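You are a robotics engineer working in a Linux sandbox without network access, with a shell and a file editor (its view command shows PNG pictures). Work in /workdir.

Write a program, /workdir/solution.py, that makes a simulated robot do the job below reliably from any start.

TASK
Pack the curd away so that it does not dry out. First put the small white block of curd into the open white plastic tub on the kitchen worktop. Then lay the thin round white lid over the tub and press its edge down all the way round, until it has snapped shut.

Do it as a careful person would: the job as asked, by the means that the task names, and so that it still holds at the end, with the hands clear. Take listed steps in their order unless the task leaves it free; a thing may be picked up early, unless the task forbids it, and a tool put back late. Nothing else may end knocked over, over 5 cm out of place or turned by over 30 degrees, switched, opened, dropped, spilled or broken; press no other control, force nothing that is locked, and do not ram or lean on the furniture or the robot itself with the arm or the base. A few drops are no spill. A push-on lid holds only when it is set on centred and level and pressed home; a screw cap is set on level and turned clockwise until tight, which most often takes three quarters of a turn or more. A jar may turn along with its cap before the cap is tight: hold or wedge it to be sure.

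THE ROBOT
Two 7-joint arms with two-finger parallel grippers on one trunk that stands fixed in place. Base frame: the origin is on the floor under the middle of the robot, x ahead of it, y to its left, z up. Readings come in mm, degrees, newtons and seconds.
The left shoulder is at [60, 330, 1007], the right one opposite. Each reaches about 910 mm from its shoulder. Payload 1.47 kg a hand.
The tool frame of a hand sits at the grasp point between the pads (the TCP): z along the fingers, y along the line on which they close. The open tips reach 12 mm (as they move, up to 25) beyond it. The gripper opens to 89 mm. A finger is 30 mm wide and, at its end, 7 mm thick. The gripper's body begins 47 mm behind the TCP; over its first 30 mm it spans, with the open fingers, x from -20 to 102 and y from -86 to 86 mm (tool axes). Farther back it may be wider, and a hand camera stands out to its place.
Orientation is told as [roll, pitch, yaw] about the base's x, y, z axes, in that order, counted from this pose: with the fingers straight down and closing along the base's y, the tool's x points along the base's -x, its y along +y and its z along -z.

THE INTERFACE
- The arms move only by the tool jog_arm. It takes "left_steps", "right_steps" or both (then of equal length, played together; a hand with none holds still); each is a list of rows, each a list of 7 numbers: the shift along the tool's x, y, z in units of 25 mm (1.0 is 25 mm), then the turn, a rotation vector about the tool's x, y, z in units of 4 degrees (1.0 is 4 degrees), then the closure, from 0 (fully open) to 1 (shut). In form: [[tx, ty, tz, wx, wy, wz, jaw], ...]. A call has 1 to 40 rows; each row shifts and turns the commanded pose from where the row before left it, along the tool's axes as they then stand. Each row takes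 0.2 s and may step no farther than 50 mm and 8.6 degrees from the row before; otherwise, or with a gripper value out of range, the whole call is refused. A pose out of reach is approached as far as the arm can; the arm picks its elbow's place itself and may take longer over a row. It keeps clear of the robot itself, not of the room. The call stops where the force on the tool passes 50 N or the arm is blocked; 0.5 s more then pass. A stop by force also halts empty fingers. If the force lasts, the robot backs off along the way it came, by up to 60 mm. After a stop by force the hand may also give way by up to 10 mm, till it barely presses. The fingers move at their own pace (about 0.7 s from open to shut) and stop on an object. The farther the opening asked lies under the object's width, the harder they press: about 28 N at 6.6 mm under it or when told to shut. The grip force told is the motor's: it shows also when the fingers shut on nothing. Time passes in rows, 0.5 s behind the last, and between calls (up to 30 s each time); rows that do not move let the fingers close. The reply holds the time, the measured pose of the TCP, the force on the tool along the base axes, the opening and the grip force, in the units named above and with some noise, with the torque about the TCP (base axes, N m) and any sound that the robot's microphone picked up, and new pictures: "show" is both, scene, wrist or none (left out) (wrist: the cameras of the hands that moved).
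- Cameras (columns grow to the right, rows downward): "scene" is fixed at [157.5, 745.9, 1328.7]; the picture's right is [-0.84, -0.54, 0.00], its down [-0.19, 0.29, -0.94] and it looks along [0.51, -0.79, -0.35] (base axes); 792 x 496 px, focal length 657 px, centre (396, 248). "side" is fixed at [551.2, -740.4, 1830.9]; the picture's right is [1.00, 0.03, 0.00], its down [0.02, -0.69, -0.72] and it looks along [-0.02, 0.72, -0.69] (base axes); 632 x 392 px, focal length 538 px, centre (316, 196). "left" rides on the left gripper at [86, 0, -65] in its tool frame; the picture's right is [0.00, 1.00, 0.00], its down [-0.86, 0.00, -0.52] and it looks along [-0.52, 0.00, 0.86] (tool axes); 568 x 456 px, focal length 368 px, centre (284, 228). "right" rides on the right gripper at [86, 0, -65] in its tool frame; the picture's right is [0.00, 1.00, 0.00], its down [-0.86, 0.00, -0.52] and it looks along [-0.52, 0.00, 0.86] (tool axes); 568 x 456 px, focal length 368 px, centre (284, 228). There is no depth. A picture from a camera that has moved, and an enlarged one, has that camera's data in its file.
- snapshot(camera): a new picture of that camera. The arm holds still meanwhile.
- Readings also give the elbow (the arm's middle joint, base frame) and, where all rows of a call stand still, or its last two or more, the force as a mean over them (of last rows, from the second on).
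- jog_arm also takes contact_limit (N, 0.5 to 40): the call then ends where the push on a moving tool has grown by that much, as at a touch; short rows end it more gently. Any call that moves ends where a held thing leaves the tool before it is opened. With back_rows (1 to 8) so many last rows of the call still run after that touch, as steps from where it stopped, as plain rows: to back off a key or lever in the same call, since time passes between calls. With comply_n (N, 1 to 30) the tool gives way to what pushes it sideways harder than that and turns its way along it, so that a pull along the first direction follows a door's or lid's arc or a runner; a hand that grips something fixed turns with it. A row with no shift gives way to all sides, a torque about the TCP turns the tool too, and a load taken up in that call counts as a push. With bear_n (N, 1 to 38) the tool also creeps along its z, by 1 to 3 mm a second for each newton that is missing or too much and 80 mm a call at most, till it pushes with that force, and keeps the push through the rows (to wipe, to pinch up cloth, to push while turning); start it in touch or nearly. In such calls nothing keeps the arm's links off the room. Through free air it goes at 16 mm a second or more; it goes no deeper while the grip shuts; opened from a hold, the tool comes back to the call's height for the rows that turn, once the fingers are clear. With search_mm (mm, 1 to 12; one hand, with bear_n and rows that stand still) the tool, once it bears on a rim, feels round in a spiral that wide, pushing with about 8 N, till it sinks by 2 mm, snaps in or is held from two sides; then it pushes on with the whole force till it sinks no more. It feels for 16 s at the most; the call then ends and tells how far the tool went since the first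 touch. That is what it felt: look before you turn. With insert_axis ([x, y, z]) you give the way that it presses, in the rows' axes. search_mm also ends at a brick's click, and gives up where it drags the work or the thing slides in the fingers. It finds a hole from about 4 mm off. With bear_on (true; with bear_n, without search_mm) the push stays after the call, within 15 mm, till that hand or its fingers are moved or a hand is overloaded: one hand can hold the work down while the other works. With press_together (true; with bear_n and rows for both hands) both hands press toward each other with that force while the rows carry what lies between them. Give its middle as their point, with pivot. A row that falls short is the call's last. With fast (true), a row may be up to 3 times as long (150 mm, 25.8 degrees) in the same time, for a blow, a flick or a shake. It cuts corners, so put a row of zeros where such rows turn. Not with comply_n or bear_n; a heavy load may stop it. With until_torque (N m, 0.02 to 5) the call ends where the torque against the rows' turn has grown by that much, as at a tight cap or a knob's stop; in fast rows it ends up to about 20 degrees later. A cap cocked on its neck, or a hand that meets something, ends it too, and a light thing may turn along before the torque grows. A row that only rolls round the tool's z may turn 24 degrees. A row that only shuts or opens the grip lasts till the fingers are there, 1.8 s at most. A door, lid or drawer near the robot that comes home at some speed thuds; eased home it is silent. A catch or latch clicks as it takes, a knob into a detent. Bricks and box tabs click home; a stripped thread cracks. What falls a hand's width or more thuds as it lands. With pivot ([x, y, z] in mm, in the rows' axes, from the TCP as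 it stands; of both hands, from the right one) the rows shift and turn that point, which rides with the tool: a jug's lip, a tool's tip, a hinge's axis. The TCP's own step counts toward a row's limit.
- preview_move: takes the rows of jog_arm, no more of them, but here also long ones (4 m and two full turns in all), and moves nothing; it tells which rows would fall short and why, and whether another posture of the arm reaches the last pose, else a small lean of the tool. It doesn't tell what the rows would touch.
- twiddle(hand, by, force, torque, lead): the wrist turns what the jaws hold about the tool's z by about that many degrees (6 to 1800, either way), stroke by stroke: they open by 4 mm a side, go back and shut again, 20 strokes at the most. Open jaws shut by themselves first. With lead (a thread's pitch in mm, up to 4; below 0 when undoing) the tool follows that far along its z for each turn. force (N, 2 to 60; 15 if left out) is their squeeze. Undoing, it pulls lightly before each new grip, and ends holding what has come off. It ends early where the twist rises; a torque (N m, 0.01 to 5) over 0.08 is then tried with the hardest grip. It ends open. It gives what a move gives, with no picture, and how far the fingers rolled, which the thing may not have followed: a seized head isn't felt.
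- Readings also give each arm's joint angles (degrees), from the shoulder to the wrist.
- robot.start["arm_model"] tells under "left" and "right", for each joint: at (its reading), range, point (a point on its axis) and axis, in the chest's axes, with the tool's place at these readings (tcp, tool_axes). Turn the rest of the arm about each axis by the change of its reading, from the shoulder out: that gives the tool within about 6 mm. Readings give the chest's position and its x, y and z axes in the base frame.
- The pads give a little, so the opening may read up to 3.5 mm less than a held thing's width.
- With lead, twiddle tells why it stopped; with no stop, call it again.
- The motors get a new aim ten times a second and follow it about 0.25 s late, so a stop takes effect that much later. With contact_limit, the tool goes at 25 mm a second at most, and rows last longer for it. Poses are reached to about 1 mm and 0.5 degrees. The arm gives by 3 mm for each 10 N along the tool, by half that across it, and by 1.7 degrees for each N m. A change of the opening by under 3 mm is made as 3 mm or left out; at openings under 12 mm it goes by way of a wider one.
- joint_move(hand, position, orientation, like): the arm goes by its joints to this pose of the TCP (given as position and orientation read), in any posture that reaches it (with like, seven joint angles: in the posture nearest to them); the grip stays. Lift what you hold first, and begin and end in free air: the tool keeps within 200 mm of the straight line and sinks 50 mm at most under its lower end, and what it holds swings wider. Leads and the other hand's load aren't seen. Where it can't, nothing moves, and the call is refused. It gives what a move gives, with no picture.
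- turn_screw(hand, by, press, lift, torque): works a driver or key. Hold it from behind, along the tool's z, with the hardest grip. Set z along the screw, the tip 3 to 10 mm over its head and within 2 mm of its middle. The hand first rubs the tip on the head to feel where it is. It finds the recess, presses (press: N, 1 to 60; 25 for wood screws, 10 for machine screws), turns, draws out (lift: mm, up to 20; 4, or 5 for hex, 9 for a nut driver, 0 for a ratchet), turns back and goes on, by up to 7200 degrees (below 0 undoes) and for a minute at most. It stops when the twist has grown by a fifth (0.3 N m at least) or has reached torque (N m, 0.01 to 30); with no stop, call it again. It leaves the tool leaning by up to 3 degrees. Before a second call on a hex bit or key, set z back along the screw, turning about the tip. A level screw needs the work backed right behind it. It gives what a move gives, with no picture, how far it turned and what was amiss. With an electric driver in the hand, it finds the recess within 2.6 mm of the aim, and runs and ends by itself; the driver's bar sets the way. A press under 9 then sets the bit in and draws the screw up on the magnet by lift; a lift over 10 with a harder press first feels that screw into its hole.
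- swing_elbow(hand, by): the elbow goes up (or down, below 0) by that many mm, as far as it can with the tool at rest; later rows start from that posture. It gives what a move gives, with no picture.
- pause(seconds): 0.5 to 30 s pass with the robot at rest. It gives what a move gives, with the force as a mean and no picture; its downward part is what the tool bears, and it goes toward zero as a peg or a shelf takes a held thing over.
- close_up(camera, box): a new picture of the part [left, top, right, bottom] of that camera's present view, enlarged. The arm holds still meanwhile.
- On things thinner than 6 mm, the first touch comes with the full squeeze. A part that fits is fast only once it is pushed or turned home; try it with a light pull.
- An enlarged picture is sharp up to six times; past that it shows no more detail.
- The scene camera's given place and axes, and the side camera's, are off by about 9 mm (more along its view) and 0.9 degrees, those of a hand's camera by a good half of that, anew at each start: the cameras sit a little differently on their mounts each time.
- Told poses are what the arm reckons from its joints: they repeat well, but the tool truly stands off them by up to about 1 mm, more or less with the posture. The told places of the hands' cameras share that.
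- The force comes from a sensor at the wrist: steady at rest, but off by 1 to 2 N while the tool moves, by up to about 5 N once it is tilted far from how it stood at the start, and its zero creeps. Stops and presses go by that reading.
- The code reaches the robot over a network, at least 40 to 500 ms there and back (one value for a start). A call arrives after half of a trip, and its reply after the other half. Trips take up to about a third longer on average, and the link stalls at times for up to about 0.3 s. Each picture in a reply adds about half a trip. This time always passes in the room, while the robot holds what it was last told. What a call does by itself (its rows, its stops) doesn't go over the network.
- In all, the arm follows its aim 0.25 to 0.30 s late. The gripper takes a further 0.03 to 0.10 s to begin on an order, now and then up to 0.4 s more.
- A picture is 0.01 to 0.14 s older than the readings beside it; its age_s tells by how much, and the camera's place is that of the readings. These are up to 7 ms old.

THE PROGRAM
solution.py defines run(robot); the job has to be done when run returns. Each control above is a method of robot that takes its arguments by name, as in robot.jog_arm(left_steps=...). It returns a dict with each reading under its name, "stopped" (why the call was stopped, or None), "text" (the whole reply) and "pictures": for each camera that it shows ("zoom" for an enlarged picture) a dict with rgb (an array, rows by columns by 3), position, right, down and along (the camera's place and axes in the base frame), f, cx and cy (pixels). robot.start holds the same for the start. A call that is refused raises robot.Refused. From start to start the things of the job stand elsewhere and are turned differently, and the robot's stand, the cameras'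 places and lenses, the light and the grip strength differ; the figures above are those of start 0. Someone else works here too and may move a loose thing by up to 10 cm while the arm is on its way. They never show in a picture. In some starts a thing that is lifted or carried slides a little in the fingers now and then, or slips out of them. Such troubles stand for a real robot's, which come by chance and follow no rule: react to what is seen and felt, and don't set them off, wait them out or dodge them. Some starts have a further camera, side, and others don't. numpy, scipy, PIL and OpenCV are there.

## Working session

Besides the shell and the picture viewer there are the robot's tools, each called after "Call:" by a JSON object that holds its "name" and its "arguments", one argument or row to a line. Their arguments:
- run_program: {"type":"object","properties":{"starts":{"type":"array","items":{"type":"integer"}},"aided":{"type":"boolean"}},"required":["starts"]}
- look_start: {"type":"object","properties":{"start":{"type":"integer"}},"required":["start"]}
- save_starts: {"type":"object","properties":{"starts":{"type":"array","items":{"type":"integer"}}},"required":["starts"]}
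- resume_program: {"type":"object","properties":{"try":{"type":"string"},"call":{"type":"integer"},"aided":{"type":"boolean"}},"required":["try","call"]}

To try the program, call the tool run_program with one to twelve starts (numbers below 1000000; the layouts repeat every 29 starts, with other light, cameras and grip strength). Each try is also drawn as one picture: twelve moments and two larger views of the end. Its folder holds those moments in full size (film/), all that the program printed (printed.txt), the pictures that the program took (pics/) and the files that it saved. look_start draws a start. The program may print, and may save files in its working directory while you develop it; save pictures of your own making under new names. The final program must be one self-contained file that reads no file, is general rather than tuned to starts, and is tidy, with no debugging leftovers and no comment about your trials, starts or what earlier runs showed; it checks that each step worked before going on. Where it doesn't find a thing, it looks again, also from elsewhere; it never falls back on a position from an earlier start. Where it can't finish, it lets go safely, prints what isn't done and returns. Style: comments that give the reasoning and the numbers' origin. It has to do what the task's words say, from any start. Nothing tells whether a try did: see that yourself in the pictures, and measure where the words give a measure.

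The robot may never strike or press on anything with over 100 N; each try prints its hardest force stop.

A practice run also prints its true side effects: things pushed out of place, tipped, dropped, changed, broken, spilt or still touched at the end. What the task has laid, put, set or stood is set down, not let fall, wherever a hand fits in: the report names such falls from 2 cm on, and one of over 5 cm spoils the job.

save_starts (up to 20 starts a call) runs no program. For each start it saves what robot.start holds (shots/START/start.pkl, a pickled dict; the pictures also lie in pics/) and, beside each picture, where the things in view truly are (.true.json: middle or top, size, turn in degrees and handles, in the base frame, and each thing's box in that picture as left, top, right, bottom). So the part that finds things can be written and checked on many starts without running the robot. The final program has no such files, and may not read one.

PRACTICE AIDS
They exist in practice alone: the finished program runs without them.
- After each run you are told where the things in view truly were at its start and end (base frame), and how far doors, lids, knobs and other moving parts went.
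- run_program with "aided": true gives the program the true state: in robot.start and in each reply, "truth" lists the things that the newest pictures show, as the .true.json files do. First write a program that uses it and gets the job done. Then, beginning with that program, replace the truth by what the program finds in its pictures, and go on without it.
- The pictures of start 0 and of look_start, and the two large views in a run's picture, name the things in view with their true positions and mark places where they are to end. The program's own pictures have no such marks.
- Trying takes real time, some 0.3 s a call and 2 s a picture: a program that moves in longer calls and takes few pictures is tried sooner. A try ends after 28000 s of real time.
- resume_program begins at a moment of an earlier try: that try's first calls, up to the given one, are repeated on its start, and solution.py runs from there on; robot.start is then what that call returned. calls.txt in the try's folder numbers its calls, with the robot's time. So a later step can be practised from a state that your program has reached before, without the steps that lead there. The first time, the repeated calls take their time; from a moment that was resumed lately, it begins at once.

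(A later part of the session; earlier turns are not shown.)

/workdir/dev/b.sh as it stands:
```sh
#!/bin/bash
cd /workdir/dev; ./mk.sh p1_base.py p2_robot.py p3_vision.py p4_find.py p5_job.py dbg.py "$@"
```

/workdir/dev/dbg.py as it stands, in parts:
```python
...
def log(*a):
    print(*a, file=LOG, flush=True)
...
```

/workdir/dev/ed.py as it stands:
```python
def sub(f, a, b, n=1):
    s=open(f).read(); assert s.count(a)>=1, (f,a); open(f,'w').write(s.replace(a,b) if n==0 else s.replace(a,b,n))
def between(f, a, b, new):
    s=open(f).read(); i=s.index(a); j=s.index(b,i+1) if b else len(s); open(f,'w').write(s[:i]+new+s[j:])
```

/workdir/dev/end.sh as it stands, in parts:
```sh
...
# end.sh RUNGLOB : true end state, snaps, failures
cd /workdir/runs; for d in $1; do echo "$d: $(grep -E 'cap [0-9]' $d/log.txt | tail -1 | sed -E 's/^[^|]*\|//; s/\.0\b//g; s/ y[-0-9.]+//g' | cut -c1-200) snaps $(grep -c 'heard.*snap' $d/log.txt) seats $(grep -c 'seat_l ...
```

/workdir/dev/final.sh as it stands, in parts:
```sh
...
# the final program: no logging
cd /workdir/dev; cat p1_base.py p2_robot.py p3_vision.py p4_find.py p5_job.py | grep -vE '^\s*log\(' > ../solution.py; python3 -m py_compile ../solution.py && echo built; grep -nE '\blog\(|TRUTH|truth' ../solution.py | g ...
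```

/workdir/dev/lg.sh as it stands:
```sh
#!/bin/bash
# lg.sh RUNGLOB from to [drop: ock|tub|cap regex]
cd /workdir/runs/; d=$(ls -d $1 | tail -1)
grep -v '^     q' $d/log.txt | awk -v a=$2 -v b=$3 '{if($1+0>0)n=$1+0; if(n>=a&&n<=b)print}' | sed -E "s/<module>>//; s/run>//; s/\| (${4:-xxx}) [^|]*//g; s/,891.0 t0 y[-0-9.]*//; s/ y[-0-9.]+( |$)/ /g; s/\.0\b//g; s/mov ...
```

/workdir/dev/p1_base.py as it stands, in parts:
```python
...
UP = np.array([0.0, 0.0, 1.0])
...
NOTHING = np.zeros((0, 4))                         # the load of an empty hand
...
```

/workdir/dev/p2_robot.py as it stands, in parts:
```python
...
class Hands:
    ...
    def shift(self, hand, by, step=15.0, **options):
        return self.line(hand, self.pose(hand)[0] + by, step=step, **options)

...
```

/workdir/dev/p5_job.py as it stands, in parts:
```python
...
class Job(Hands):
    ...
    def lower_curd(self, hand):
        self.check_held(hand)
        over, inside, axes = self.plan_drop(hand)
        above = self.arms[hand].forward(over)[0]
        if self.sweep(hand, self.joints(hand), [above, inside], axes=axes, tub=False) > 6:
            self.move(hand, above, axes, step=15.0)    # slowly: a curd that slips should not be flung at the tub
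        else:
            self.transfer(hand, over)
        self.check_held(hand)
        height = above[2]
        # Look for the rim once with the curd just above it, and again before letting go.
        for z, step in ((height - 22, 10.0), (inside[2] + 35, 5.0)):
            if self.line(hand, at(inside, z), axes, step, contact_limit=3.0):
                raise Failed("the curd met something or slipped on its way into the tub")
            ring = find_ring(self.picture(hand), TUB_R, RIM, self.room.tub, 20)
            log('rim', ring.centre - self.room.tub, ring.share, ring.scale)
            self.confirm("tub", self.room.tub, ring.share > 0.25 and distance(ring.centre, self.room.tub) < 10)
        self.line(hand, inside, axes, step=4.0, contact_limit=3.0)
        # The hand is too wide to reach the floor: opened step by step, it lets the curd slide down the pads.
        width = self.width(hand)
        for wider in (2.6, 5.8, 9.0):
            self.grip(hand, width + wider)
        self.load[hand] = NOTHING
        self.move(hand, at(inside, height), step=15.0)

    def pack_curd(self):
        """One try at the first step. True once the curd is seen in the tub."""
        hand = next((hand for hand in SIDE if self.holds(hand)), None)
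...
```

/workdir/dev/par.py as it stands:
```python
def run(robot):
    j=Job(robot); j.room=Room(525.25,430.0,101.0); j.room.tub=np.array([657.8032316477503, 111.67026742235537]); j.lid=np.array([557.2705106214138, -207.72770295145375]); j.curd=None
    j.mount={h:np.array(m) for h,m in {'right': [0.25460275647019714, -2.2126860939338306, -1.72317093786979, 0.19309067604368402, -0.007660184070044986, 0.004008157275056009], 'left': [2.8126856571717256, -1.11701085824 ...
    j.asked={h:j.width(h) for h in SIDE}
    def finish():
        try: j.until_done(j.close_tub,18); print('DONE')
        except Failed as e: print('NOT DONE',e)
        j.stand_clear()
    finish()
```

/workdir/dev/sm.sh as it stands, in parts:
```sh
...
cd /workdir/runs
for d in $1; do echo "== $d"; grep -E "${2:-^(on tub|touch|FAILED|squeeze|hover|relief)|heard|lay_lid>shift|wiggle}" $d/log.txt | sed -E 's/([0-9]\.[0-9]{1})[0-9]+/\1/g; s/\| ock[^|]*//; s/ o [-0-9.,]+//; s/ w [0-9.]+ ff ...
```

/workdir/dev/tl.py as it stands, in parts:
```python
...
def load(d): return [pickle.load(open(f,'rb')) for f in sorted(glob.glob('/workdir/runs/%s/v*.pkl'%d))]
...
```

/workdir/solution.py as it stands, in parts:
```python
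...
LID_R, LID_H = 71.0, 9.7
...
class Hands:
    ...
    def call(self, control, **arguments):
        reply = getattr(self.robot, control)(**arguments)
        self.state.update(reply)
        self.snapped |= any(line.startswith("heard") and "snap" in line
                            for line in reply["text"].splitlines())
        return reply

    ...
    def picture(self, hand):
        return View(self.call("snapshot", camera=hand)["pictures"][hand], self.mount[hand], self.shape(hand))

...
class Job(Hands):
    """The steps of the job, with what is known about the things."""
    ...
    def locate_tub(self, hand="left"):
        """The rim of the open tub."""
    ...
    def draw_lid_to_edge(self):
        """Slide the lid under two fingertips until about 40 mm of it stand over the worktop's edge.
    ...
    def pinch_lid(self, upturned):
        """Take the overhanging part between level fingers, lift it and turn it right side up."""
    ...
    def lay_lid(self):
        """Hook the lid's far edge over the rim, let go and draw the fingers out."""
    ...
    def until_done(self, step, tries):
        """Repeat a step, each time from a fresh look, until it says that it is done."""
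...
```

```bash
cd /workdir/dev; cat > yaw.py <<'E'
import sys,glob,re
for d in sorted(sum((glob.glob('/workdir/runs/'+g) for g in sys.argv[1:]),[])):
    last=None; out=[]
    for l in open(d+'/log.txt'):
        m=re.search(r'tub ([-0-9.]+),([-0-9.]+),[0-9.]+ t(\d+) y([-0-9.]+)',l)
        if not m: continue
        x,y,t,w=map(float,m.groups())
        if last:
            dw=(w-last[2]+180)%360-180; dd=((x-last[0])**2+(y-last[1])**2)**.5
            if abs(dw)>=4 or dd>=8: out.append('%s:%s %+.0fdeg %.0fmm'%(l.split()[0],l.split()[1],dw,dd))
        last=(x,y,w)
    if out: print(d.split('/')[-1],'; '.join(out))
E
python3 yaw.py '06*'
```

```text
060_start1 105:lay_lid>shift>line -2deg 36mm; 106:lay_lid>shift>line +1deg 23mm; 115:slide_tub>shift>line +5deg 83mm
060_start11 156:seat_lid>rub>line -5deg 5mm
060_start4 128:seat_lid>rub>line +6deg 4mm; 129:seat_lid>rub>line -6deg 4mm
060_start6 136:seat_lid>rub>line -4deg 2mm
060_start8 162:seat_lid>rub>line +8deg 2mm; 163:seat_lid>rub>line -18deg 1mm; 164:seat_lid>rub>line +5deg 1mm
060_start9 140:seat_lid>rub>line -6deg 4mm
061_start16 145:seat_lid>rub>line -7deg 5mm
061_start17 138:seat_lid>rub>line +9deg 2mm
061_start27 130:seat_lid>rub>line -4deg 2mm
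061_start28 130:seat_lid>rub>line -8deg 4mm; 131:seat_lid>rub>line +4deg 4mm
062_start1001 141:seat_lid>rub>line -8deg 4mm; 142:seat_lid>rub>line +7deg 4mm; 181:seat_lid>rub>line -8deg 4mm
062_start1002 140:seat_lid>rub>line +5deg 2mm; 141:seat_lid>rub>line -9deg 6mm; 142:seat_lid>rub>line +6deg 6mm
062_start1003 150:seat_lid>rub>line +11deg 2mm
062_start1006 63:slide_tub>shift>line +1deg 21mm; 150:seat_lid>rub>line -12deg 11mm; 151:seat_lid>rub>line +5deg 4mm
062_start1007 162:seat_lid>rub>line +8deg 5mm; 163:seat_lid>rub>line -6deg 4mm
062_start1008 137:seat_lid>rub>line -7deg 6mm
062_start1011 127:lay_lid>move>line +2deg 8mm; 167:seat_lid>rub>line +11deg 2mm; 169:seat_lid>rub>line +4deg 4mm
062_start1012 40:pack_curd>lower_curd>line -3deg 21mm; 97:draw_tub>rub>line +2deg 19mm; 137:seat_lid>rub>line +6deg 6mm; 138:seat_lid>rub>line -8deg 5mm
```

```bash
cd /workdir/dev; ./lg.sh 060_start1 45 135 ock | grep -E 'lay_lid|slide_tub|watch|on tub|foot|astray|FAILED|pinch_lid|>>' | cut -c1-200
```

```text
on tub [-7.75002477  1.27566925] 0.275 1.0142444345783208 False
astray [0. 0.] [0. 0.]
90 close_tub>pinch_lid>grip r t187 p 399.9,-449.8,1190 o 0.2,20.2,-180 F 0.5,0,-0.2 w 34.7 ff 0  | tub 642,-5 | cap 559,-205,835 t0 
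91 close_tub>pinch_lid>transfer r t190 p 424.7,-179.8,835 o 89.7,0,-100.2 F 2.3,0,0.3 w 34.7 ff 0.1  | tub 642,-5 | cap 559,-205,835 t0 
92 close_tub>pinch_lid>line r t194 p 475.3,-189.4,834.8 o 90.2,0.2,-99.8 F 2.3,0.2,0.1 w 34.7 ff 0.1  | tub 642,-5 | cap 559,-205,835 t0 
93 pinch_lid>mv r t195 p 475.1,-188.2,835.2 o 90.2,0.2,-99.8 F 2.6,0.1,0 w 34.7 ff 0.1  | tub 642,-5 | cap 559,-205,835 t0 
94 close_tub>pinch_lid>grip r t197 p 475.1,-188.2,835.1 o 90.2,-0.1,-99.8 F 2.4,-0.3,0.7 w 9.7 ff 25.7  | tub 642,-5 | cap 559,-205,836 t2 
95 pinch_lid>mv r t199 p 474.7,-188.1,856.9 o 90.1,-0.1,-100.3 F 2,-0.3,0.3 w 9.7 ff 26  | tub 642,-5 | cap 558,-206,857 t2 
96 pinch_lid>mv r t201 p 525.6,-188.8,857 o 89.9,0.2,-100 F 2.5,-0.1,0.1 w 9.7 ff 25.8  | tub 642,-5 | cap 608,-205,846 t8 
97 pinch_lid>mv r t204 p 594.2,-189,992.2 o 90.1,-0.2,-100 F 2.4,-0.3,0.2 w 9.7 ff 26  | tub 642,-5 | cap 677,-205,981 t8 
98 lay_lid>mv r t209 p 564.7,9,991.7 o 90,-0.2,-100 F 2.4,-0.1,-0.2 w 9.7 ff 25.9  | tub 642,-5 | cap 642,-6,984 t5 
99 lay_lid>watch_lid>picture l t209 p 608.4,15.4,1132.4 o 0.1,31.1,150 F -0.9,0.3,-0.7 w 88.8 ff 0.1  | tub 642,-5 | cap 642,-7,984 t5 
watch [-7.68753254 -1.52222099] 0.9166666666666666 0.962725673201775 tub [ 2.18520205 -9.80411047] 0.375
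100 lay_lid>mv r t211 p 573.4,9.1,988.7 o 80.8,0,-99.7 F 2.4,0,0.1 w 9.7 ff 26.2  | tub 642,-5 | cap 649,-6,969 t14 
101 lay_lid>mv r t213 p 573.2,9.9,977.7 o 81.3,0,-100.2 F 2,0,1.5 w 9.7 ff 25.9  | tub 642,-5 | cap 650,-5,962 t11 
102 lay_lid>watch_lid>picture l t213 p 608.4,15.4,1132.4 o 0.1,31.1,149.9 F -0.8,0.4,-0.7 w 88.8 ff 0  | tub 642,-5 | cap 650,-6,962 t11 
watch [-9.29371049 -0.80219557] 0.8916666666666667 0.9758761594181791 tub [19.83300763  2.97212206] 0.225
103 lay_lid>mv r t216 p 564.1,10.5,976.6 o 81.3,0,-100.3 F 3,-0.6,1.7 w 9.2 ff 26.3  | tub 635,-4 | cap 641,-5,962 t10 
104 close_tub>lay_lid>grip r t217 p 563.8,10.6,976.9 o 80.6,0.3,-99.7 F 2,0,0.8 w 15.2 ff 0.2  | tub 635,-3 | cap 641,-5,960 t9 
105 lay_lid>shift>line r t220 p 525.6,17.4,976.8 o 80.7,0.3,-99.7 F 2.8,-0.3,1.9 w 14.7 ff 0.1  | tub 599,1 | cap 604,0,960 t9 
106 lay_lid>shift>line r t221 p 500.4,22.3,1006.1 o 80.6,0.3,-99.7 F 2.2,0.1,0 w 15.2 ff 0.1  | tub 577,6 | cap 583,5,974 t21 
on tub [-67.656198     2.36668371] 0.25833333333333336 1.0258640443944214 False
astray [0. 0.] [0. 0.]
112 move_tub>slide_tub>grip l t232 p 544.7,26.2,1132.3 o 0.1,31.3,148.1 F -1.2,0.5,-0.1 w 0 ff 21  | tub 577,6 | cap 593,-76,898 t71 
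113 move_tub>slide_tub>transfer l t234 p 612.7,-6.3,1009.5 o -0.1,15.9,125.6 F -0.7,0.1,0 w 0 ff 21.2  | tub 577,6 | cap 593,-76,898 t71 
114 move_tub>slide_tub>line l t238 p 612.3,-5.9,954.4 o -0.2,16,125.7 F -0.9,0,0 w 0 ff 21.5  | tub 577,6 | cap 593,-76,898 t71 
115 slide_tub>shift>line l t244 p 699.1,-20.9,953.1 o 0.1,16.3,125.7 F -1.5,0.4,0.4 w 0 ff 21.7  | tub 656,-19 | cap 605,-174,835 t180 
116 slide_tub>shift>line l t245 p 690,-19.2,952.7 o 0.1,16.3,125.7 F -0.8,0,0.3 w 0 ff 21.2  | tub 656,-19 | cap 605,-174,835 t180 
117 slide_tub>shift>line l t247 p 689.4,-19.1,1013.1 o 0.1,16.3,125.7 F -0.8,0.1,0.1 w 0 ff 21.2  | tub 656,-19 | cap 605,-174,835 t180 
on tub [-20.93651271  13.16922529] 0.2833333333333333 0.9738128332130688 False
astray [ 13.7468888  -14.48948983] [ 13.7468888  -14.48948983]
```

```bash
cd /workdir/dev; cat > lay.py <<'E'
import sys,glob,re,numpy as np
def P(l,k):
    m=re.search(k+r' ([-0-9.]+),([-0-9.]+),([-0-9.]+)(?: t(\d+))?',l); return None if not m else np.array([float(x or 0) for x in m.groups()])
for d in sorted(sum((glob.glob('/workdir/runs/'+g) for g in sys.argv[1:]),[])):
    L=[l for l in open(d+'/log.txt') if l[0].isdigit()]
    for i,l in enumerate(L):
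        if 'lay_lid>grip' in l:
            a=L[i-1]; p,c,t=P(a,' p'),P(a,'cap'),P(a,'tub')
            if c is None or t is None: continue
            j=next((k for k in range(i,min(i+6,len(L))) if 'lay_lid' not in L[k]),i+2)
            e=L[j]; c2,t2=P(e,'cap'),P(e,'tub')
            print(d.split('/')[-1].replace('_start',':'),'bite %.0f'%(96-np.linalg.norm((c-p)[:3])),'tilt',int(c[3]),'tubmove %.0f'%np.linalg.norm((t2-t)[:2]),'off %.0f'%np.linalg.norm((c2-t2)[:2]),'z',int(c2[2]),end=' | ')
print()
E
python3 lay.py '04[34]*' '05[6-9]*' '06*'; ./lg.sh 060_start1 136 165 ock | grep -E 'lay_lid|watch|on tub|FAILED|pinch_lid|>>' | cut -c1-170
```

```text
043:10 bite 9 tilt 9 tubmove 0 off 1 z 956 | 043:24 bite 10 tilt 11 tubmove 1 off 2 z 955 | 044:0 bite 10 tilt 10 tubmove 0 off 1 z 952 | 044:1 bite 9 tilt 10 tubmove 0 off 0 z 952 | 044:10 bite 8 tilt 10 tubmove 2 off 1 z 955 | 044:15 bite 9 tilt 9 tubmove 15 off 1 z 955 | 044:2 bite 10 tilt 10 tubmove 0 off 0 z 952 | 044:20 bite 11 tilt 10 tubmove 0 off 1 z 956 | 056:0 bite 9 tilt 10 tubmove 0 off 2 z 955 | 056:1 bite 9 tilt 10 tubmove 0 off 3 z 956 | 056:14 bite 9 tilt 10 tubmove 0 off 0 z 952 | 056:23 bite 10 tilt 11 tubmove 0 off 3 z 955 | 056:3 bite 10 tilt 9 tubmove 0 off 1 z 956 | 057:13 bite 10 tilt 7 tubmove 0 off 173 z 835 | 057:13 bite 11 tilt 10 tubmove 0 off 0 z 952 | 059:13 bite 8 tilt 9 tubmove 0 off 2 z 955 | 060:1 bite 16 tilt 10 tubmove 59 off 84 z 898 | 060:1 bite 11 tilt 10 tubmove 0 off 1 z 952 | 060:11 bite 10 tilt 8 tubmove 0 off 1 z 954 | 060:12 bite 8 tilt 9 tubmove 0 off 0 z 952 | 060:13 bite 8 tilt 8 tubmove 0 off 0 z 952 | 060:4 bite 9 tilt 9 tubmove 0 off 1 z 955 | 060:5 bite 11 tilt 9 tubmove 2 off 0 z 952 | 060:6 bite 10 tilt 10 tubmove 0 off 1 z 955 | 060:7 bite 10 tilt 10 tubmove 0 off 0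 z 952 | 060:8 bite 10 tilt 11 tubmove 0 off 6 z 955 | 060:9 bite 10 tilt 10 tubmove 0 off 1 z 956 | 061:16 bite 10 tilt 9 tubmove 0 off 1 z 956 | 061:17 bite 11 tilt 10 tubmove 0 off 1 z 956 | 061:18 bite 9 tilt 8 tubmove 1 off 1 z 952 | 061:19 bite 10 tilt 10 tubmove 0 off 0 z 952 | 061:21 bite 10 tilt 10 tubmove 0 off 0 z 952 | 061:22 bite 12 tilt 10 tubmove 5 off 0 z 952 | 061:25 bite 9 tilt 10 tubmove 0 off 0 z 952 | 061:26 bite 10 tilt 8 tubmove 0 off 1 z 952 | 061:27 bite 10 tilt 8 tubmove 0 off 1 z 956 | 061:28 bite 12 tilt 11 tubmove 0 off 1 z 958 | 062:1001 bite 9 tilt 10 tubmove 0 off 1 z 956 | 146 close_tub>pinch_lid>grip r t302 p 400.2,-450.1,1190.2 o -0.1,20,179.8 F 0.3,-0.3,-0.1 w 34.7 ff 0.1  | tub 656,-19 | cap 559,-177,835 t180 
147 close_tub>pinch_lid>transfer r t305 p 424.1,-163.2,834.9 o -90,-0.1,85.1 F 2,-0.1,0.5 w 34.7 ff 0  | tub 656,-19 | cap 559,-177,835 t180 
148 close_tub>pinch_lid>line r t309 p 474.8,-167.9,835.3 o -90,-0.2,85 F 2.1,-0.4,0.1 w 34.7 ff 0  | tub 656,-19 | cap 559,-177,835 t180 
149 pinch_lid>mv r t310 p 474.3,-167.7,834.2 o -90.2,0.3,85.1 F 2.2,-0.2,0 w 34.7 ff 0  | tub 656,-19 | cap 559,-177,835 t180 
150 close_tub>pinch_lid>grip r t312 p 474.3,-167.7,834.3 o -90.2,0.2,85.1 F 2.2,-0.1,0.9 w 9.7 ff 25.9  | tub 656,-19 | cap 559,-176,837 t177 
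151 pinch_lid>mv r t314 p 473.7,-167.3,857.1 o -89.9,0.1,84.7 F 1.9,-0.3,-0.2 w 9.7 ff 25.7  | tub 656,-19 | cap 558,-176,860 t177 
152 pinch_lid>mv r t316 p 524.9,-167.8,856.4 o -90.1,0.2,85.2 F 1.9,-0.5,0 w 9.7 ff 25.8  | tub 656,-19 | cap 609,-176,859 t177 
153 pinch_lid>mv r t319 p 594.9,-168.4,991.8 o -89.8,-0.3,85 F 1.9,0.1,0 w 9.7 ff 25.7  | tub 656,-19 | cap 679,-177,994 t177 
154 pinch_lid>mv r t324 p 595,-168,991.6 o 2.1,-89.6,-7 F 2,-0.2,-0.1 w 9.7 ff 26.1  | tub 656,-19 | cap 679,-179,988 t90 
155 pinch_lid>mv r t328 p 594.7,-168.2,991.3 o 89.9,0.5,-95.2 F 2.4,0,0 w 9.7 ff 25.8  | tub 656,-19 | cap 679,-174,986 t4 
156 lay_lid>mv r t332 p 578.8,-5.4,992.3 o 89.9,0.1,-100.1 F 2,-0.5,-0.1 w 9.7 ff 25.8  | tub 656,-19 | cap 663,-18,987 t3 
157 lay_lid>watch_lid>picture l t332 p 622.9,0.3,1132.3 o 0.1,31.3,149.8 F -1.4,0.6,-0.4 w 88.8 ff 0  | tub 656,-19 | cap 663,-19,987 t3 
watch [-1.01327857  0.83377361] 0.925 0.9727689656584306 tub [13.74150081  2.95671371] 0.38333333333333336
158 lay_lid>mv r t334 p 580.3,-6.6,989.3 o 81.4,-0.2,-100.2 F 2.1,-0.1,0.1 w 9.7 ff 26.1  | tub 656,-19 | cap 663,-19,971 t12 
159 lay_lid>mv r t336 p 580.4,-7.3,976.9 o 81.1,-0.1,-99.8 F 2.2,-0.5,1.1 w 9.7 ff 25.8  | tub 656,-19 | cap 663,-20,961 t10 
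160 lay_lid>watch_lid>picture l t336 p 622.9,0.3,1132.3 o 0.1,31.3,149.8 F -1.3,0.6,-0.6 w 88.8 ff 0  | tub 656,-19 | cap 663,-20,961 t10 
watch [-2.63142173  1.48006762] 0.9083333333333333 0.9786766496390603 tub [10.85672755  2.15363128] 0.3416666666666667
161 lay_lid>mv r t339 p 572.6,-5.4,977 o 80.8,0.1,-99.8 F 2.2,-0.4,1.5 w 9.7 ff 26  | tub 650,-18 | cap 655,-18,961 t10 
162 close_tub>lay_lid>grip r t341 p 571.9,-5,976.5 o 80.7,0.1,-100.2 F 1.4,-0.2,-0.1 w 14.5 ff 0.1  | tub 650,-18 | cap 655,-18,960 t8 
163 lay_lid>shift>line r t343 p 532.6,2.1,976.9 o 80.7,0.2,-100.2 F 2,-0.3,0.2 w 14.5 ff 0  | tub 650,-18 | cap 651,-18,952 t0 
164 lay_lid>shift>line r t344 p 507.9,5.8,1006.4 o 80.7,0.2,-100.2 F 1.8,-0.2,-0.2 w 14.5 ff 0.1  | tub 650,-18 | cap 651,-18,952 t0 Traceback (most recent call last):
  File "/workdir/dev/lay.py", line 12, in <module>
    print(d.split('/')[-1].replace('_start',':'),'bite %.0f'%(96-np.linalg.norm((c-p)[:3])),'tilt',int(c[3]),'tubmove %.0f'%np.linalg.norm((t2-t)[:2]),'off %.0f'%np.linalg.norm((c2-t2)[:2]),'z',int(c2[2]),end=' | ')
                                                                                                                                            ~~^~
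TypeError: unsupported operand type(s) for -: 'NoneType' and 'float'
```

```bash
cd /workdir/dev; sed -i 's/            e=L\[j\]; c2,t2=P(e,.cap.),P(e,.tub.)/            e=L[min(j,len(L)-1)]; c2,t2=P(e,"cap"),P(e,"tub")\n            if c2 is None or t2 is None: continue/' lay.py; cat > e30.py <<'E'
def run(robot):
    global PINCHED
    j=Job(robot)
    bite=BITES[int(abs(robot.start['left_position'][0])*10+abs(robot.start['right_position'][1])*10)%len(BITES)]
    log('BITE',bite)
    PINCHED=np.array([0,0,25-bite+LID_R])
    j.until_done(j.survey,3)
    try:
        j.locate_tub(); up=j.draw_lid_to_edge(); j.locate_tub(); j.pinch_lid(up); j.lay_lid(); j.call('pause',seconds=0.5); j.picture('left')
    except Failed as e: print(e)
E
cat x.sh; ./x.sh e30.py 'BITES=[15,17,19,21]'; tail -5 ../solution.py | cut -c1-100
```

```text
#!/bin/bash
# x.sh exp.py 'PARAMS'
cd /workdir/dev; echo "$2" > par.py; ./b.sh par.py $1
    PINCHED=np.array([0,0,25-bite+LID_R])
    j.until_done(j.survey,3)
    try:
        j.locate_tub(); up=j.draw_lid_to_edge(); j.locate_tub(); j.pinch_lid(up); j.lay_lid(); j.cal
    except Failed as e: print(e)
```

Call:
{"name": "run_program", "arguments": {
  "starts": [2001,2002,2003,2004,2005,2006],
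  "aided": true
}}

```text
start 2001: the program ran to its end; ended at 104 s after 61 calls; force stops 0; side effects: none; picture: runs/063_start2001/film.png
truly, at the start (base frame, mm): curd block middle [677.0, 315.0, 850.0], turned -87.0 degrees; cream tub middle [632.0, 72.0, 891.0], turned -109.0 degrees; honey jar lid middle [610.0, 595.0, 936.0], turned -120.0 degrees; honey jar middle [610.0, 595.0, 883.0], turned -120.0 degrees; cream tub cap middle [630.0, -100.0, 835.0], turned 180.0 degrees; low crate middle [635.0, 685.0, 915.0], turned -90.0 degrees
truly, at the end (base frame, mm): curd block middle [677.0, 315.0, 850.0], turned -87.0 degrees; cream tub middle [628.0, 72.0, 891.0], turned -110.0 degrees; cream tub cap middle [628.0, 72.0, 952.0], turned -180.0 degrees; stereo tuning knob middle [777.0, 280.0, 1020.0], turned to 0.0 degrees (shut 0.0, open 270.0); stereo volume knob middle [778.0, 375.0, 1020.0], turned to 0.0 degrees (shut 0.0, open 240.0); far cassette flap middle [781.0, 310.0, 911.0], turned to -0.0 degrees (shut 0.0, open 38.0); middle kitchen drawer middle [708.0, 210.0, 725.0], slid to 0.0 (shut 0.0, open 343.0); stereo power knob middle [777.0, 470.0, 1020.0], turned to 0.0 degrees (shut 0.0, open 70.0); glue bottle middle [880.0, 425.0, 1215.0], turned 180.0 degrees
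truly, parts that move: far kitchen drawer slides from 0 (shut) to 343 (open) mm: 0 at the start, 0 to 0 on the way, 0 at the end; stereo tuning knob turns from 0 (shut) to 270 (open) degrees: 0 at the start, 0 to 0 on the way, 0 at the end; stereo volume knob turns from 0 (shut) to 240 (open) degrees: 0 at the start, 0 to 0 on the way, 0 at the end; far cassette flap turns from 0 (shut) to 38 (open) degrees: -0 at the start, -0 to -0 on the way, -0 at the end; stereo power knob turns from 0 (shut) to 70 (open) degrees: 0 at the start, 0 to 0 on the way, 0 at the end; near cassette flap turns from 0 (shut) to 38 (open) degrees: -0 at the start, -0 to -0 on the way, -0 at the end; middle kitchen drawer slides from 0 (shut) to 343 (open) mm: 0 at the start, 0 to 0 on the way, 0 at the end

start 2002: the program ran to its end; ended at 137 s after 71 calls; force stops 0; side effects: none; picture: runs/063_start2002/film.png
truly, at the start (base frame, mm): curd block middle [745.0, 194.0, 850.0], turned 2.0 degrees; cream tub middle [642.0, -3.0, 891.0], turned -147.0 degrees
truly, at the end (base frame, mm): curd block middle [745.0, 194.0, 850.0], turned 2.0 degrees; cream tub middle [638.0, -2.0, 891.0], turned -147.0 degrees; cream tub cap middle [639.0, -3.0, 955.0], turned 180.0 degrees; stereo tuning knob middle [777.0, 192.0, 1020.0], turned to 0.0 degrees (shut 0.0, open 270.0); stereo volume knob middle [777.0, 287.0, 1020.0], turned to 0.0 degrees (shut 0.0, open 240.0); far cassette flap middle [781.0, 222.0, 911.0], turned to -0.0 degrees (shut 0.0, open 38.0); middle kitchen drawer middle [707.0, 110.0, 725.0], slid to 0.0 (shut 0.0, open 343.0); stereo power knob middle [777.0, 382.0, 1020.0], turned to 0.0 degrees (shut 0.0, open 70.0); stereo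 middle [919.0, 287.0, 998.0], turned -90.0 degrees; near cassette flap middle [781.0, 352.0, 911.0], turned to -0.0 degrees (shut 0.0, open 38.0)
truly, parts that move: far kitchen drawer slides from 0 (shut) to 343 (open) mm: 0 at the start, 0 to 0 on the way, 0 at the end; stereo tuning knob turns from 0 (shut) to 270 (open) degrees: 0 at the start, 0 to 0 on the way, 0 at the end; stereo volume knob turns from 0 (shut) to 240 (open) degrees: 0 at the start, 0 to 0 on the way, 0 at the end; stereo power knob turns from 0 (shut) to 70 (open) degrees: 0 at the start, 0 to 0 on the way, 0 at the end; far cassette flap turns from 0 (shut) to 38 (open) degrees: -0 at the start, -0 to -0 on the way, -0 at the end; near cassette flap turns from 0 (shut) to 38 (open) degrees: -0 at the start, -0 to -0 on the way, -0 at the end; middle kitchen drawer slides from 0 (shut) to 343 (open) mm: 0 at the start, 0 to 0 on the way, 0 at the end

start 2003: the program ran to its end; ended at 105 s after 61 calls; force stops 0; side effects: none; picture: runs/063_start2003/film.png
truly, at the start (base frame, mm): curd block middle [569.0, 349.0, 850.0], turned -48.0 degrees; cream tub middle [638.0, 61.0, 891.0], turned -174.0 degrees; cream tub cap middle [630.0, -150.0, 835.0], turned 180.0 degrees
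truly, at the end (base frame, mm): curd block middle [569.0, 349.0, 850.0], turned -48.0 degrees; cream tub middle [634.0, 61.0, 891.0], turned -175.0 degrees; cream tub cap middle [634.0, 61.0, 952.0], turned -179.0 degrees; stereo tuning knob middle [777.0, 216.0, 1020.0], turned to 0.0 degrees (shut 0.0, open 270.0); stereo volume knob middle [778.0, 311.0, 1020.0], turned to 0.0 degrees (shut 0.0, open 240.0); far cassette flap middle [781.0, 246.0, 911.0], turned to -0.0 degrees (shut 0.0, open 38.0); middle kitchen drawer middle [708.0, 160.0, 725.0], slid to 0.0 (shut 0.0, open 343.0); stereo power knob middle [777.0, 406.0, 1020.0], turned to 0.0 degrees (shut 0.0, open 70.0); glue bottle middle [880.0, 361.0, 1215.0], turned 180.0 degrees; near cassette flap middle [781.0, 376.0, 911.0], turned to -0.0 degrees (shut 0.0, open 38.0); stereo middle [919.0, 311.0, 998.0], turned -90.0 degrees
truly, parts that move: far kitchen drawer slides from 0 (shut) to 343 (open) mm: 0 at the start, 0 to 0 on the way, 0 at the end; stereo tuning knob turns from 0 (shut) to 270 (open) degrees: 0 at the start, 0 to 0 on the way, 0 at the end; stereo volume knob turns from 0 (shut) to 240 (open) degrees: 0 at the start, 0 to 0 on the way, 0 at the end; far cassette flap turns from 0 (shut) to 38 (open) degrees: -0 at the start, -0 to -0 on the way, -0 at the end; stereo power knob turns from 0 (shut) to 70 (open) degrees: 0 at the start, 0 to 0 on the way, 0 at the end; near cassette flap turns from 0 (shut) to 38 (open) degrees: -0 at the start, -0 to -0 on the way, -0 at the end; middle kitchen drawer slides from 0 (shut) to 343 (open) mm: 0 at the start, 0 to 0 on the way, 0 at the end

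start 2004: the program ran to its end; ended at 105 s after 61 calls; force stops 0; side effects: none; picture: runs/063_start2004/film.png
truly, at the start (base frame, mm): curd block middle [619.0, 267.0, 850.0], turned 180.0 degrees; cream tub middle [648.0, 125.0, 891.0], turned 33.0 degrees
truly, at the end (base frame, mm): curd block middle [619.0, 267.0, 850.0], turned 180.0 degrees; cream tub middle [641.0, 125.0, 891.0], turned 34.0 degrees; cream tub cap middle [642.0, 125.0, 956.0], turned 179.0 degrees; stereo tuning knob middle [827.0, 183.0, 1020.0], turned to 0.0 degrees (shut 0.0, open 270.0); stereo volume knob middle [827.0, 278.0, 1020.0], turned to 0.0 degrees (shut 0.0, open 240.0); far cassette flap middle [831.0, 213.0, 911.0], turned to -0.0 degrees (shut 0.0, open 38.0); stereo power knob middle [827.0, 373.0, 1020.0], turned to 0.0 degrees (shut 0.0, open 70.0); near cassette flap middle [831.0, 343.0, 911.0], turned to -0.0 degrees (shut 0.0, open 38.0); glue bottle middle [930.0, 328.0, 1215.0], turned 180.0 degrees; middle kitchen drawer middle [758.0, 210.0, 725.0], slid to 0.0 (shut 0.0, open 343.0); stereo middle [969.0, 278.0, 998.0], turned -90.0 degrees; honey jar lid middle [660.0, 498.0, 936.0], turned -120.0 degrees; honey jar middle [660.0, 498.0, 883.0], turned -120.0 degrees
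truly, parts that move: far kitchen drawer slides from 0 (shut) to 343 (open) mm: 0 at the start, 0 to 0 on the way, 0 at the end; stereo tuning knob turns from 0 (shut) to 270 (open) degrees: 0 at the start, 0 to 0 on the way, 0 at the end; stereo volume knob turns from 0 (shut) to 240 (open) degrees: 0 at the start, 0 to 0 on the way, 0 at the end; stereo power knob turns from 0 (shut) to 70 (open) degrees: 0 at the start, 0 to 0 on the way, 0 at the end; far cassette flap turns from 0 (shut) to 38 (open) degrees: -0 at the start, -0 to -0 on the way, -0 at the end; near cassette flap turns from 0 (shut) to 38 (open) degrees: -0 at the start, -0 to -0 on the way, -0 at the end; middle kitchen drawer slides from 0 (shut) to 343 (open) mm: 0 at the start, 0 to 0 on the way, 0 at the end

start 2005: the program ran to its end; ended at 112 s after 61 calls; force stops 0; side effects: none; picture: runs/063_start2005/film.png
truly, at the start (base frame, mm): curd block middle [648.0, 327.0, 850.0], turned 108.0 degrees; cream tub middle [605.0, 157.0, 891.0], turned -31.0 degrees; cream tub cap middle [630.0, -100.0, 835.0], turned 180.0 degrees
truly, at the end (base frame, mm): curd block middle [648.0, 327.0, 850.0], turned 108.0 degrees; cream tub middle [560.0, 157.0, 891.0], turned -32.0 degrees; cream tub cap middle [562.0, 157.0, 956.0], turned -179.0 degrees; stereo tuning knob middle [777.0, 333.0, 1020.0], turned to 0.0 degrees (shut 0.0, open 270.0); stereo volume knob middle [778.0, 428.0, 1020.0], turned to 0.0 degrees (shut 0.0, open 240.0); far cassette flap middle [781.0, 363.0, 911.0], turned to -0.0 degrees (shut 0.0, open 38.0); middle kitchen drawer middle [708.0, 210.0, 725.0], slid to 0.0 (shut 0.0, open 343.0); stereo power knob middle [777.0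, 523.0, 1020.0], turned to 0.0 degrees (shut 0.0, open 70.0); near cassette flap middle [781.0, 493.0, 911.0], turned to -0.0 degrees (shut 0.0, open 38.0); glue bottle middle [880.0, 478.0, 1215.0], turned 180.0 degrees
truly, parts that move: far kitchen drawer slides from 0 (shut) to 343 (open) mm: 0 at the start, 0 to 0 on the way, 0 at the end; stereo tuning knob turns from 0 (shut) to 270 (open) degrees: 0 at the start, 0 to 0 on the way, 0 at the end; stereo volume knob turns from 0 (shut) to 240 (open) degrees: 0 at the start, 0 to 0 on the way, 0 at the end; far cassette flap turns from 0 (shut) to 38 (open) degrees: -0 at the start, -0 to -0 on the way, -0 at the end; stereo power knob turns from 0 (shut) to 70 (open) degrees: 0 at the start, 0 to 0 on the way, 0 at the end; near cassette flap turns from 0 (shut) to 38 (open) degrees: -0 at the start, -0 to -0 on the way, -0 at the end; middle kitchen drawer slides from 0 (shut) to 343 (open) mm: 0 at the start, 0 to 0 on the way, 0 at the end

start 2006: the program ran to its end; ended at 142 s after 71 calls; force stops 0; side effects: none; picture: runs/063_start2006/film.png
truly, at the start (base frame, mm): curd block middle [820.0, 85.0, 850.0], turned -23.0 degrees; cream tub middle [575.0, 26.0, 891.0], turned 180.0 degrees
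truly, at the end (base frame, mm): curd block middle [820.0, 85.0, 850.0], turned -23.0 degrees; cream tub middle [565.0, 28.0, 891.0], turned 180.0 degrees; cream tub cap middle [565.0, 27.0, 952.0], turned 179.0 degrees; stereo tuning knob middle [777.0, 189.0, 1020.0], turned to 0.0 degrees (shut 0.0, open 270.0); stereo volume knob middle [778.0, 284.0, 1020.0], turned to 0.0 degrees (shut 0.0, open 240.0); far cassette flap middle [781.0, 219.0, 911.0], turned to -0.0 degrees (shut 0.0, open 38.0); middle kitchen drawer middle [708.0, 110.0, 725.0], slid to 0.0 (shut 0.0, open 343.0); stereo power knob middle [777.0, 379.0, 1020.0], turned to 0.0 degrees (shut 0.0, open 70.0); near cassette flap middle [781.0, 349.0, 911.0], turned to -0.0 degrees (shut 0.0, open 38.0)
truly, parts that move: stereo tuning knob turns from 0 (shut) to 270 (open) degrees: 0 at the start, 0 to 0 on the way, 0 at the end; far kitchen drawer slides from 0 (shut) to 343 (open) mm: 0 at the start, 0 to 0 on the way, 0 at the end; stereo volume knob turns from 0 (shut) to 240 (open) degrees: 0 at the start, 0 to 0 on the way, 0 at the end; stereo power knob turns from 0 (shut) to 70 (open) degrees: 0 at the start, 0 to 0 on the way, 0 at the end; far cassette flap turns from 0 (shut) to 38 (open) degrees: -0 at the start, -0 to -0 on the way, -0 at the end; near cassette flap turns from 0 (shut) to 38 (open) degrees: -0 at the start, -0 to -0 on the way, -0 at the end; middle kitchen drawer slides from 0 (shut) to 343 (open) mm: 0 at the start, 0 to 0 on the way, 0 at the end
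```

```bash
cd /workdir/dev; grep -H BITE ../runs/063*/log.txt | sed 's/.*start//; s/.log.txt//' | tr '\n' ' '; echo; python3 lay.py '063*'; for s in 2005 2006; do grep -E 'lay_lid' ../runs/063_start$s/log.txt | grep -v picture | tail -5 | sed -E 's/\| ock [^|]*//; s/[a-z_]+>[a-z_]+>//; s/,891.0 t0//; s/ y[-0-9.]+//g' | cut -c1-170; done; echo; grep -E 'lay_lid' ../runs/044_start15/log.txt | grep -v picture | tail -5 | sed -E 's/\| ock [^|]*//; s/[a-z_]+>[a-z_]+>//; s/,891.0 t0//; s/ y[-0-9.]+//g' | cut -c1-170
```

```text
2001:BITE 21 2002:BITE 21 2003:BITE 19 2004:BITE 21 2005:BITE 15 2006:BITE 15 
063:2001 bite 21 tilt 11 tubmove 0 off 0 z 952 | 063:2002 bite 22 tilt 11 tubmove 0 off 1 z 955 | 063:2003 bite 18 tilt 10 tubmove 0 off 0 z 952 | 063:2004 bite 18 tilt 11 tubmove 0 off 1 z 956 | 063:2005 bite 16 tilt 11 tubmove 37 off 2 z 956 | 063:2006 bite 15 tilt 11 tubmove 0 off 1 z 952 | 
54 line r t104 p 534.2,159.6,978.4 o 81.2,-0.2,-90.2 F -0.3,0.1,1.6 w 9.2 ff 21.8  | tub 606.0,157.0 | cap 613.0,157.0,963.0 t12
56 line r t106 p 524.8,158.9,975.9 o 81.2,0.1,-89.8 F 0.3,-0.2,2.1 w 9.2 ff 22.0  | tub 597.0,158.0 | cap 604.0,157.0,962.0 t11
57 grip r t108 p 524.6,158.9,975.7 o 80.9,0.0,-89.8 F 0.4,-0.2,1.7 w 15.2 ff 0.0  | tub 597.0,158.0 | cap 604.0,157.0,960.0 t9
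58 line r t109 p 484.7,158.8,975.9 o 80.8,0.1,-89.8 F 0.1,0.1,0.8 w 15.2 ff 0.1  | tub 560.0,157.0 | cap 566.0,157.0,960.0 t9
59 line r t111 p 459.3,158.9,1005.7 o 80.8,0.1,-89.8 F -0.1,-0.1,0.5 w 15.2 ff 0.0  | tub 560.0,157.0 | cap 562.0,157.0,956.0 t4
64 line r t132 p 504.2,38.8,976.9 o 81.6,0.0,-100.0 F 0.7,-1.2,1.9 w 9.3 ff 28.0  | tub 575.0,26.0 | cap 582.0,25.0,962.0 t11
66 line r t135 p 494.0,41.5,977.0 o 80.9,0.0,-100.1 F 0.6,-1.5,1.5 w 9.3 ff 27.7  | tub 565.0,28.0 | cap 572.0,27.0,962.0 t11
67 grip r t136 p 495.0,41.6,975.8 o 80.4,-0.1,-100.6 F 1.0,-1.8,-0.3 w 15.2 ff 0.1  | tub 565.0,28.0 | cap 573.0,27.0,960.0 t9
68 line r t138 p 455.3,47.7,976.3 o 80.4,-0.1,-100.4 F 0.8,-1.3,-0.9 w 15.2 ff 0.0  | tub 565.0,28.0 | cap 565.0,27.0,952.0 t0
69 line r t140 p 430.4,52.6,1006.6 o 80.4,-0.1,-100.4 F 0.9,-1.6,-0.7 w 15.2 ff 0.0  | tub 565.0,28.0 | cap 565.0,27.0,952.0 t0

95 line r t174 p 553.4,94.3,976.6 o 80.9,0.0,-100.0 F -0.3,1.7,0.2 w 9.7 ff 25.5  | tub 633.0,80.0 | cap 638.0,79.0,964.0 t9
97 line r t177 p 545.2,96.1,976.4 o 80.9,0.0,-100.0 F -0.1,2.1,-0.2 w 9.7 ff 25.7  | tub 629.0,81.0 | cap 630.0,81.0,964.0 t9
98 grip r t178 p 545.2,96.1,976.5 o 80.9,0.0,-100.0 F -0.6,2.1,-0.2 w 14.7 ff 0.1  | tub 629.0,81.0 | cap 630.0,81.0,961.0 t9
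99 line r t180 p 505.8,102.6,976.6 o 80.9,0.0,-100.0 F -0.2,2.1,0.0 w 14.7 ff 0.0  | tub 614.0,84.0 | cap 615.0,84.0,955.0 t3
100 line r t182 p 481.0,107.5,1006.3 o 80.9,0.0,-100.0 F -0.4,1.7,0.1 w 14.7 ff 0.0  | tub 614.0,84.0 | cap 615.0,84.0,955.0 t3
```

```bash
cd /workdir/dev; cat > /tmp/x.py <<'E'
from ed import *
sub('p5_job.py','''        self.load[hand] = NOTHING
        self.shift(hand, -40 * ahead, step=10.0)
''','''        self.load[hand] = NOTHING
        if held[2] < PINCHED[2] - 3:    # it has slid deeper, so a thicker part of the lower finger is over the rim
            self.shift(hand, 3.5 * UP)
        self.shift(hand, -40 * ahead, step=10.0)
''')
s=open('e30.py').read()
s=s.replace("j.pinch_lid(up); j.lay_lid()","j.pinch_lid(up); PINCHED=np.array([0,0,86.]); j.lay_lid()")
open('e30.py','w').write(s)
E
PYTHONPATH=. python3 /tmp/x.py; ./x.sh e30.py 'BITES=[14,15,16,17]'; grep -h '^watch' ../runs/06[0-2]*/log.txt | awk 'NR%2==1' | sed 's/[][]/ /g' | awk '{printf "%.0f ", $2}'; echo
```

```text
-8 -1 -1 0 4 2 -1 -5 -2 -5 -1 -1 -1 -0 -2 -2 -1 -0 1 1 -2 1 -2 -3 1 -1 2 -1 -4 -11 -6 -1 2 
```

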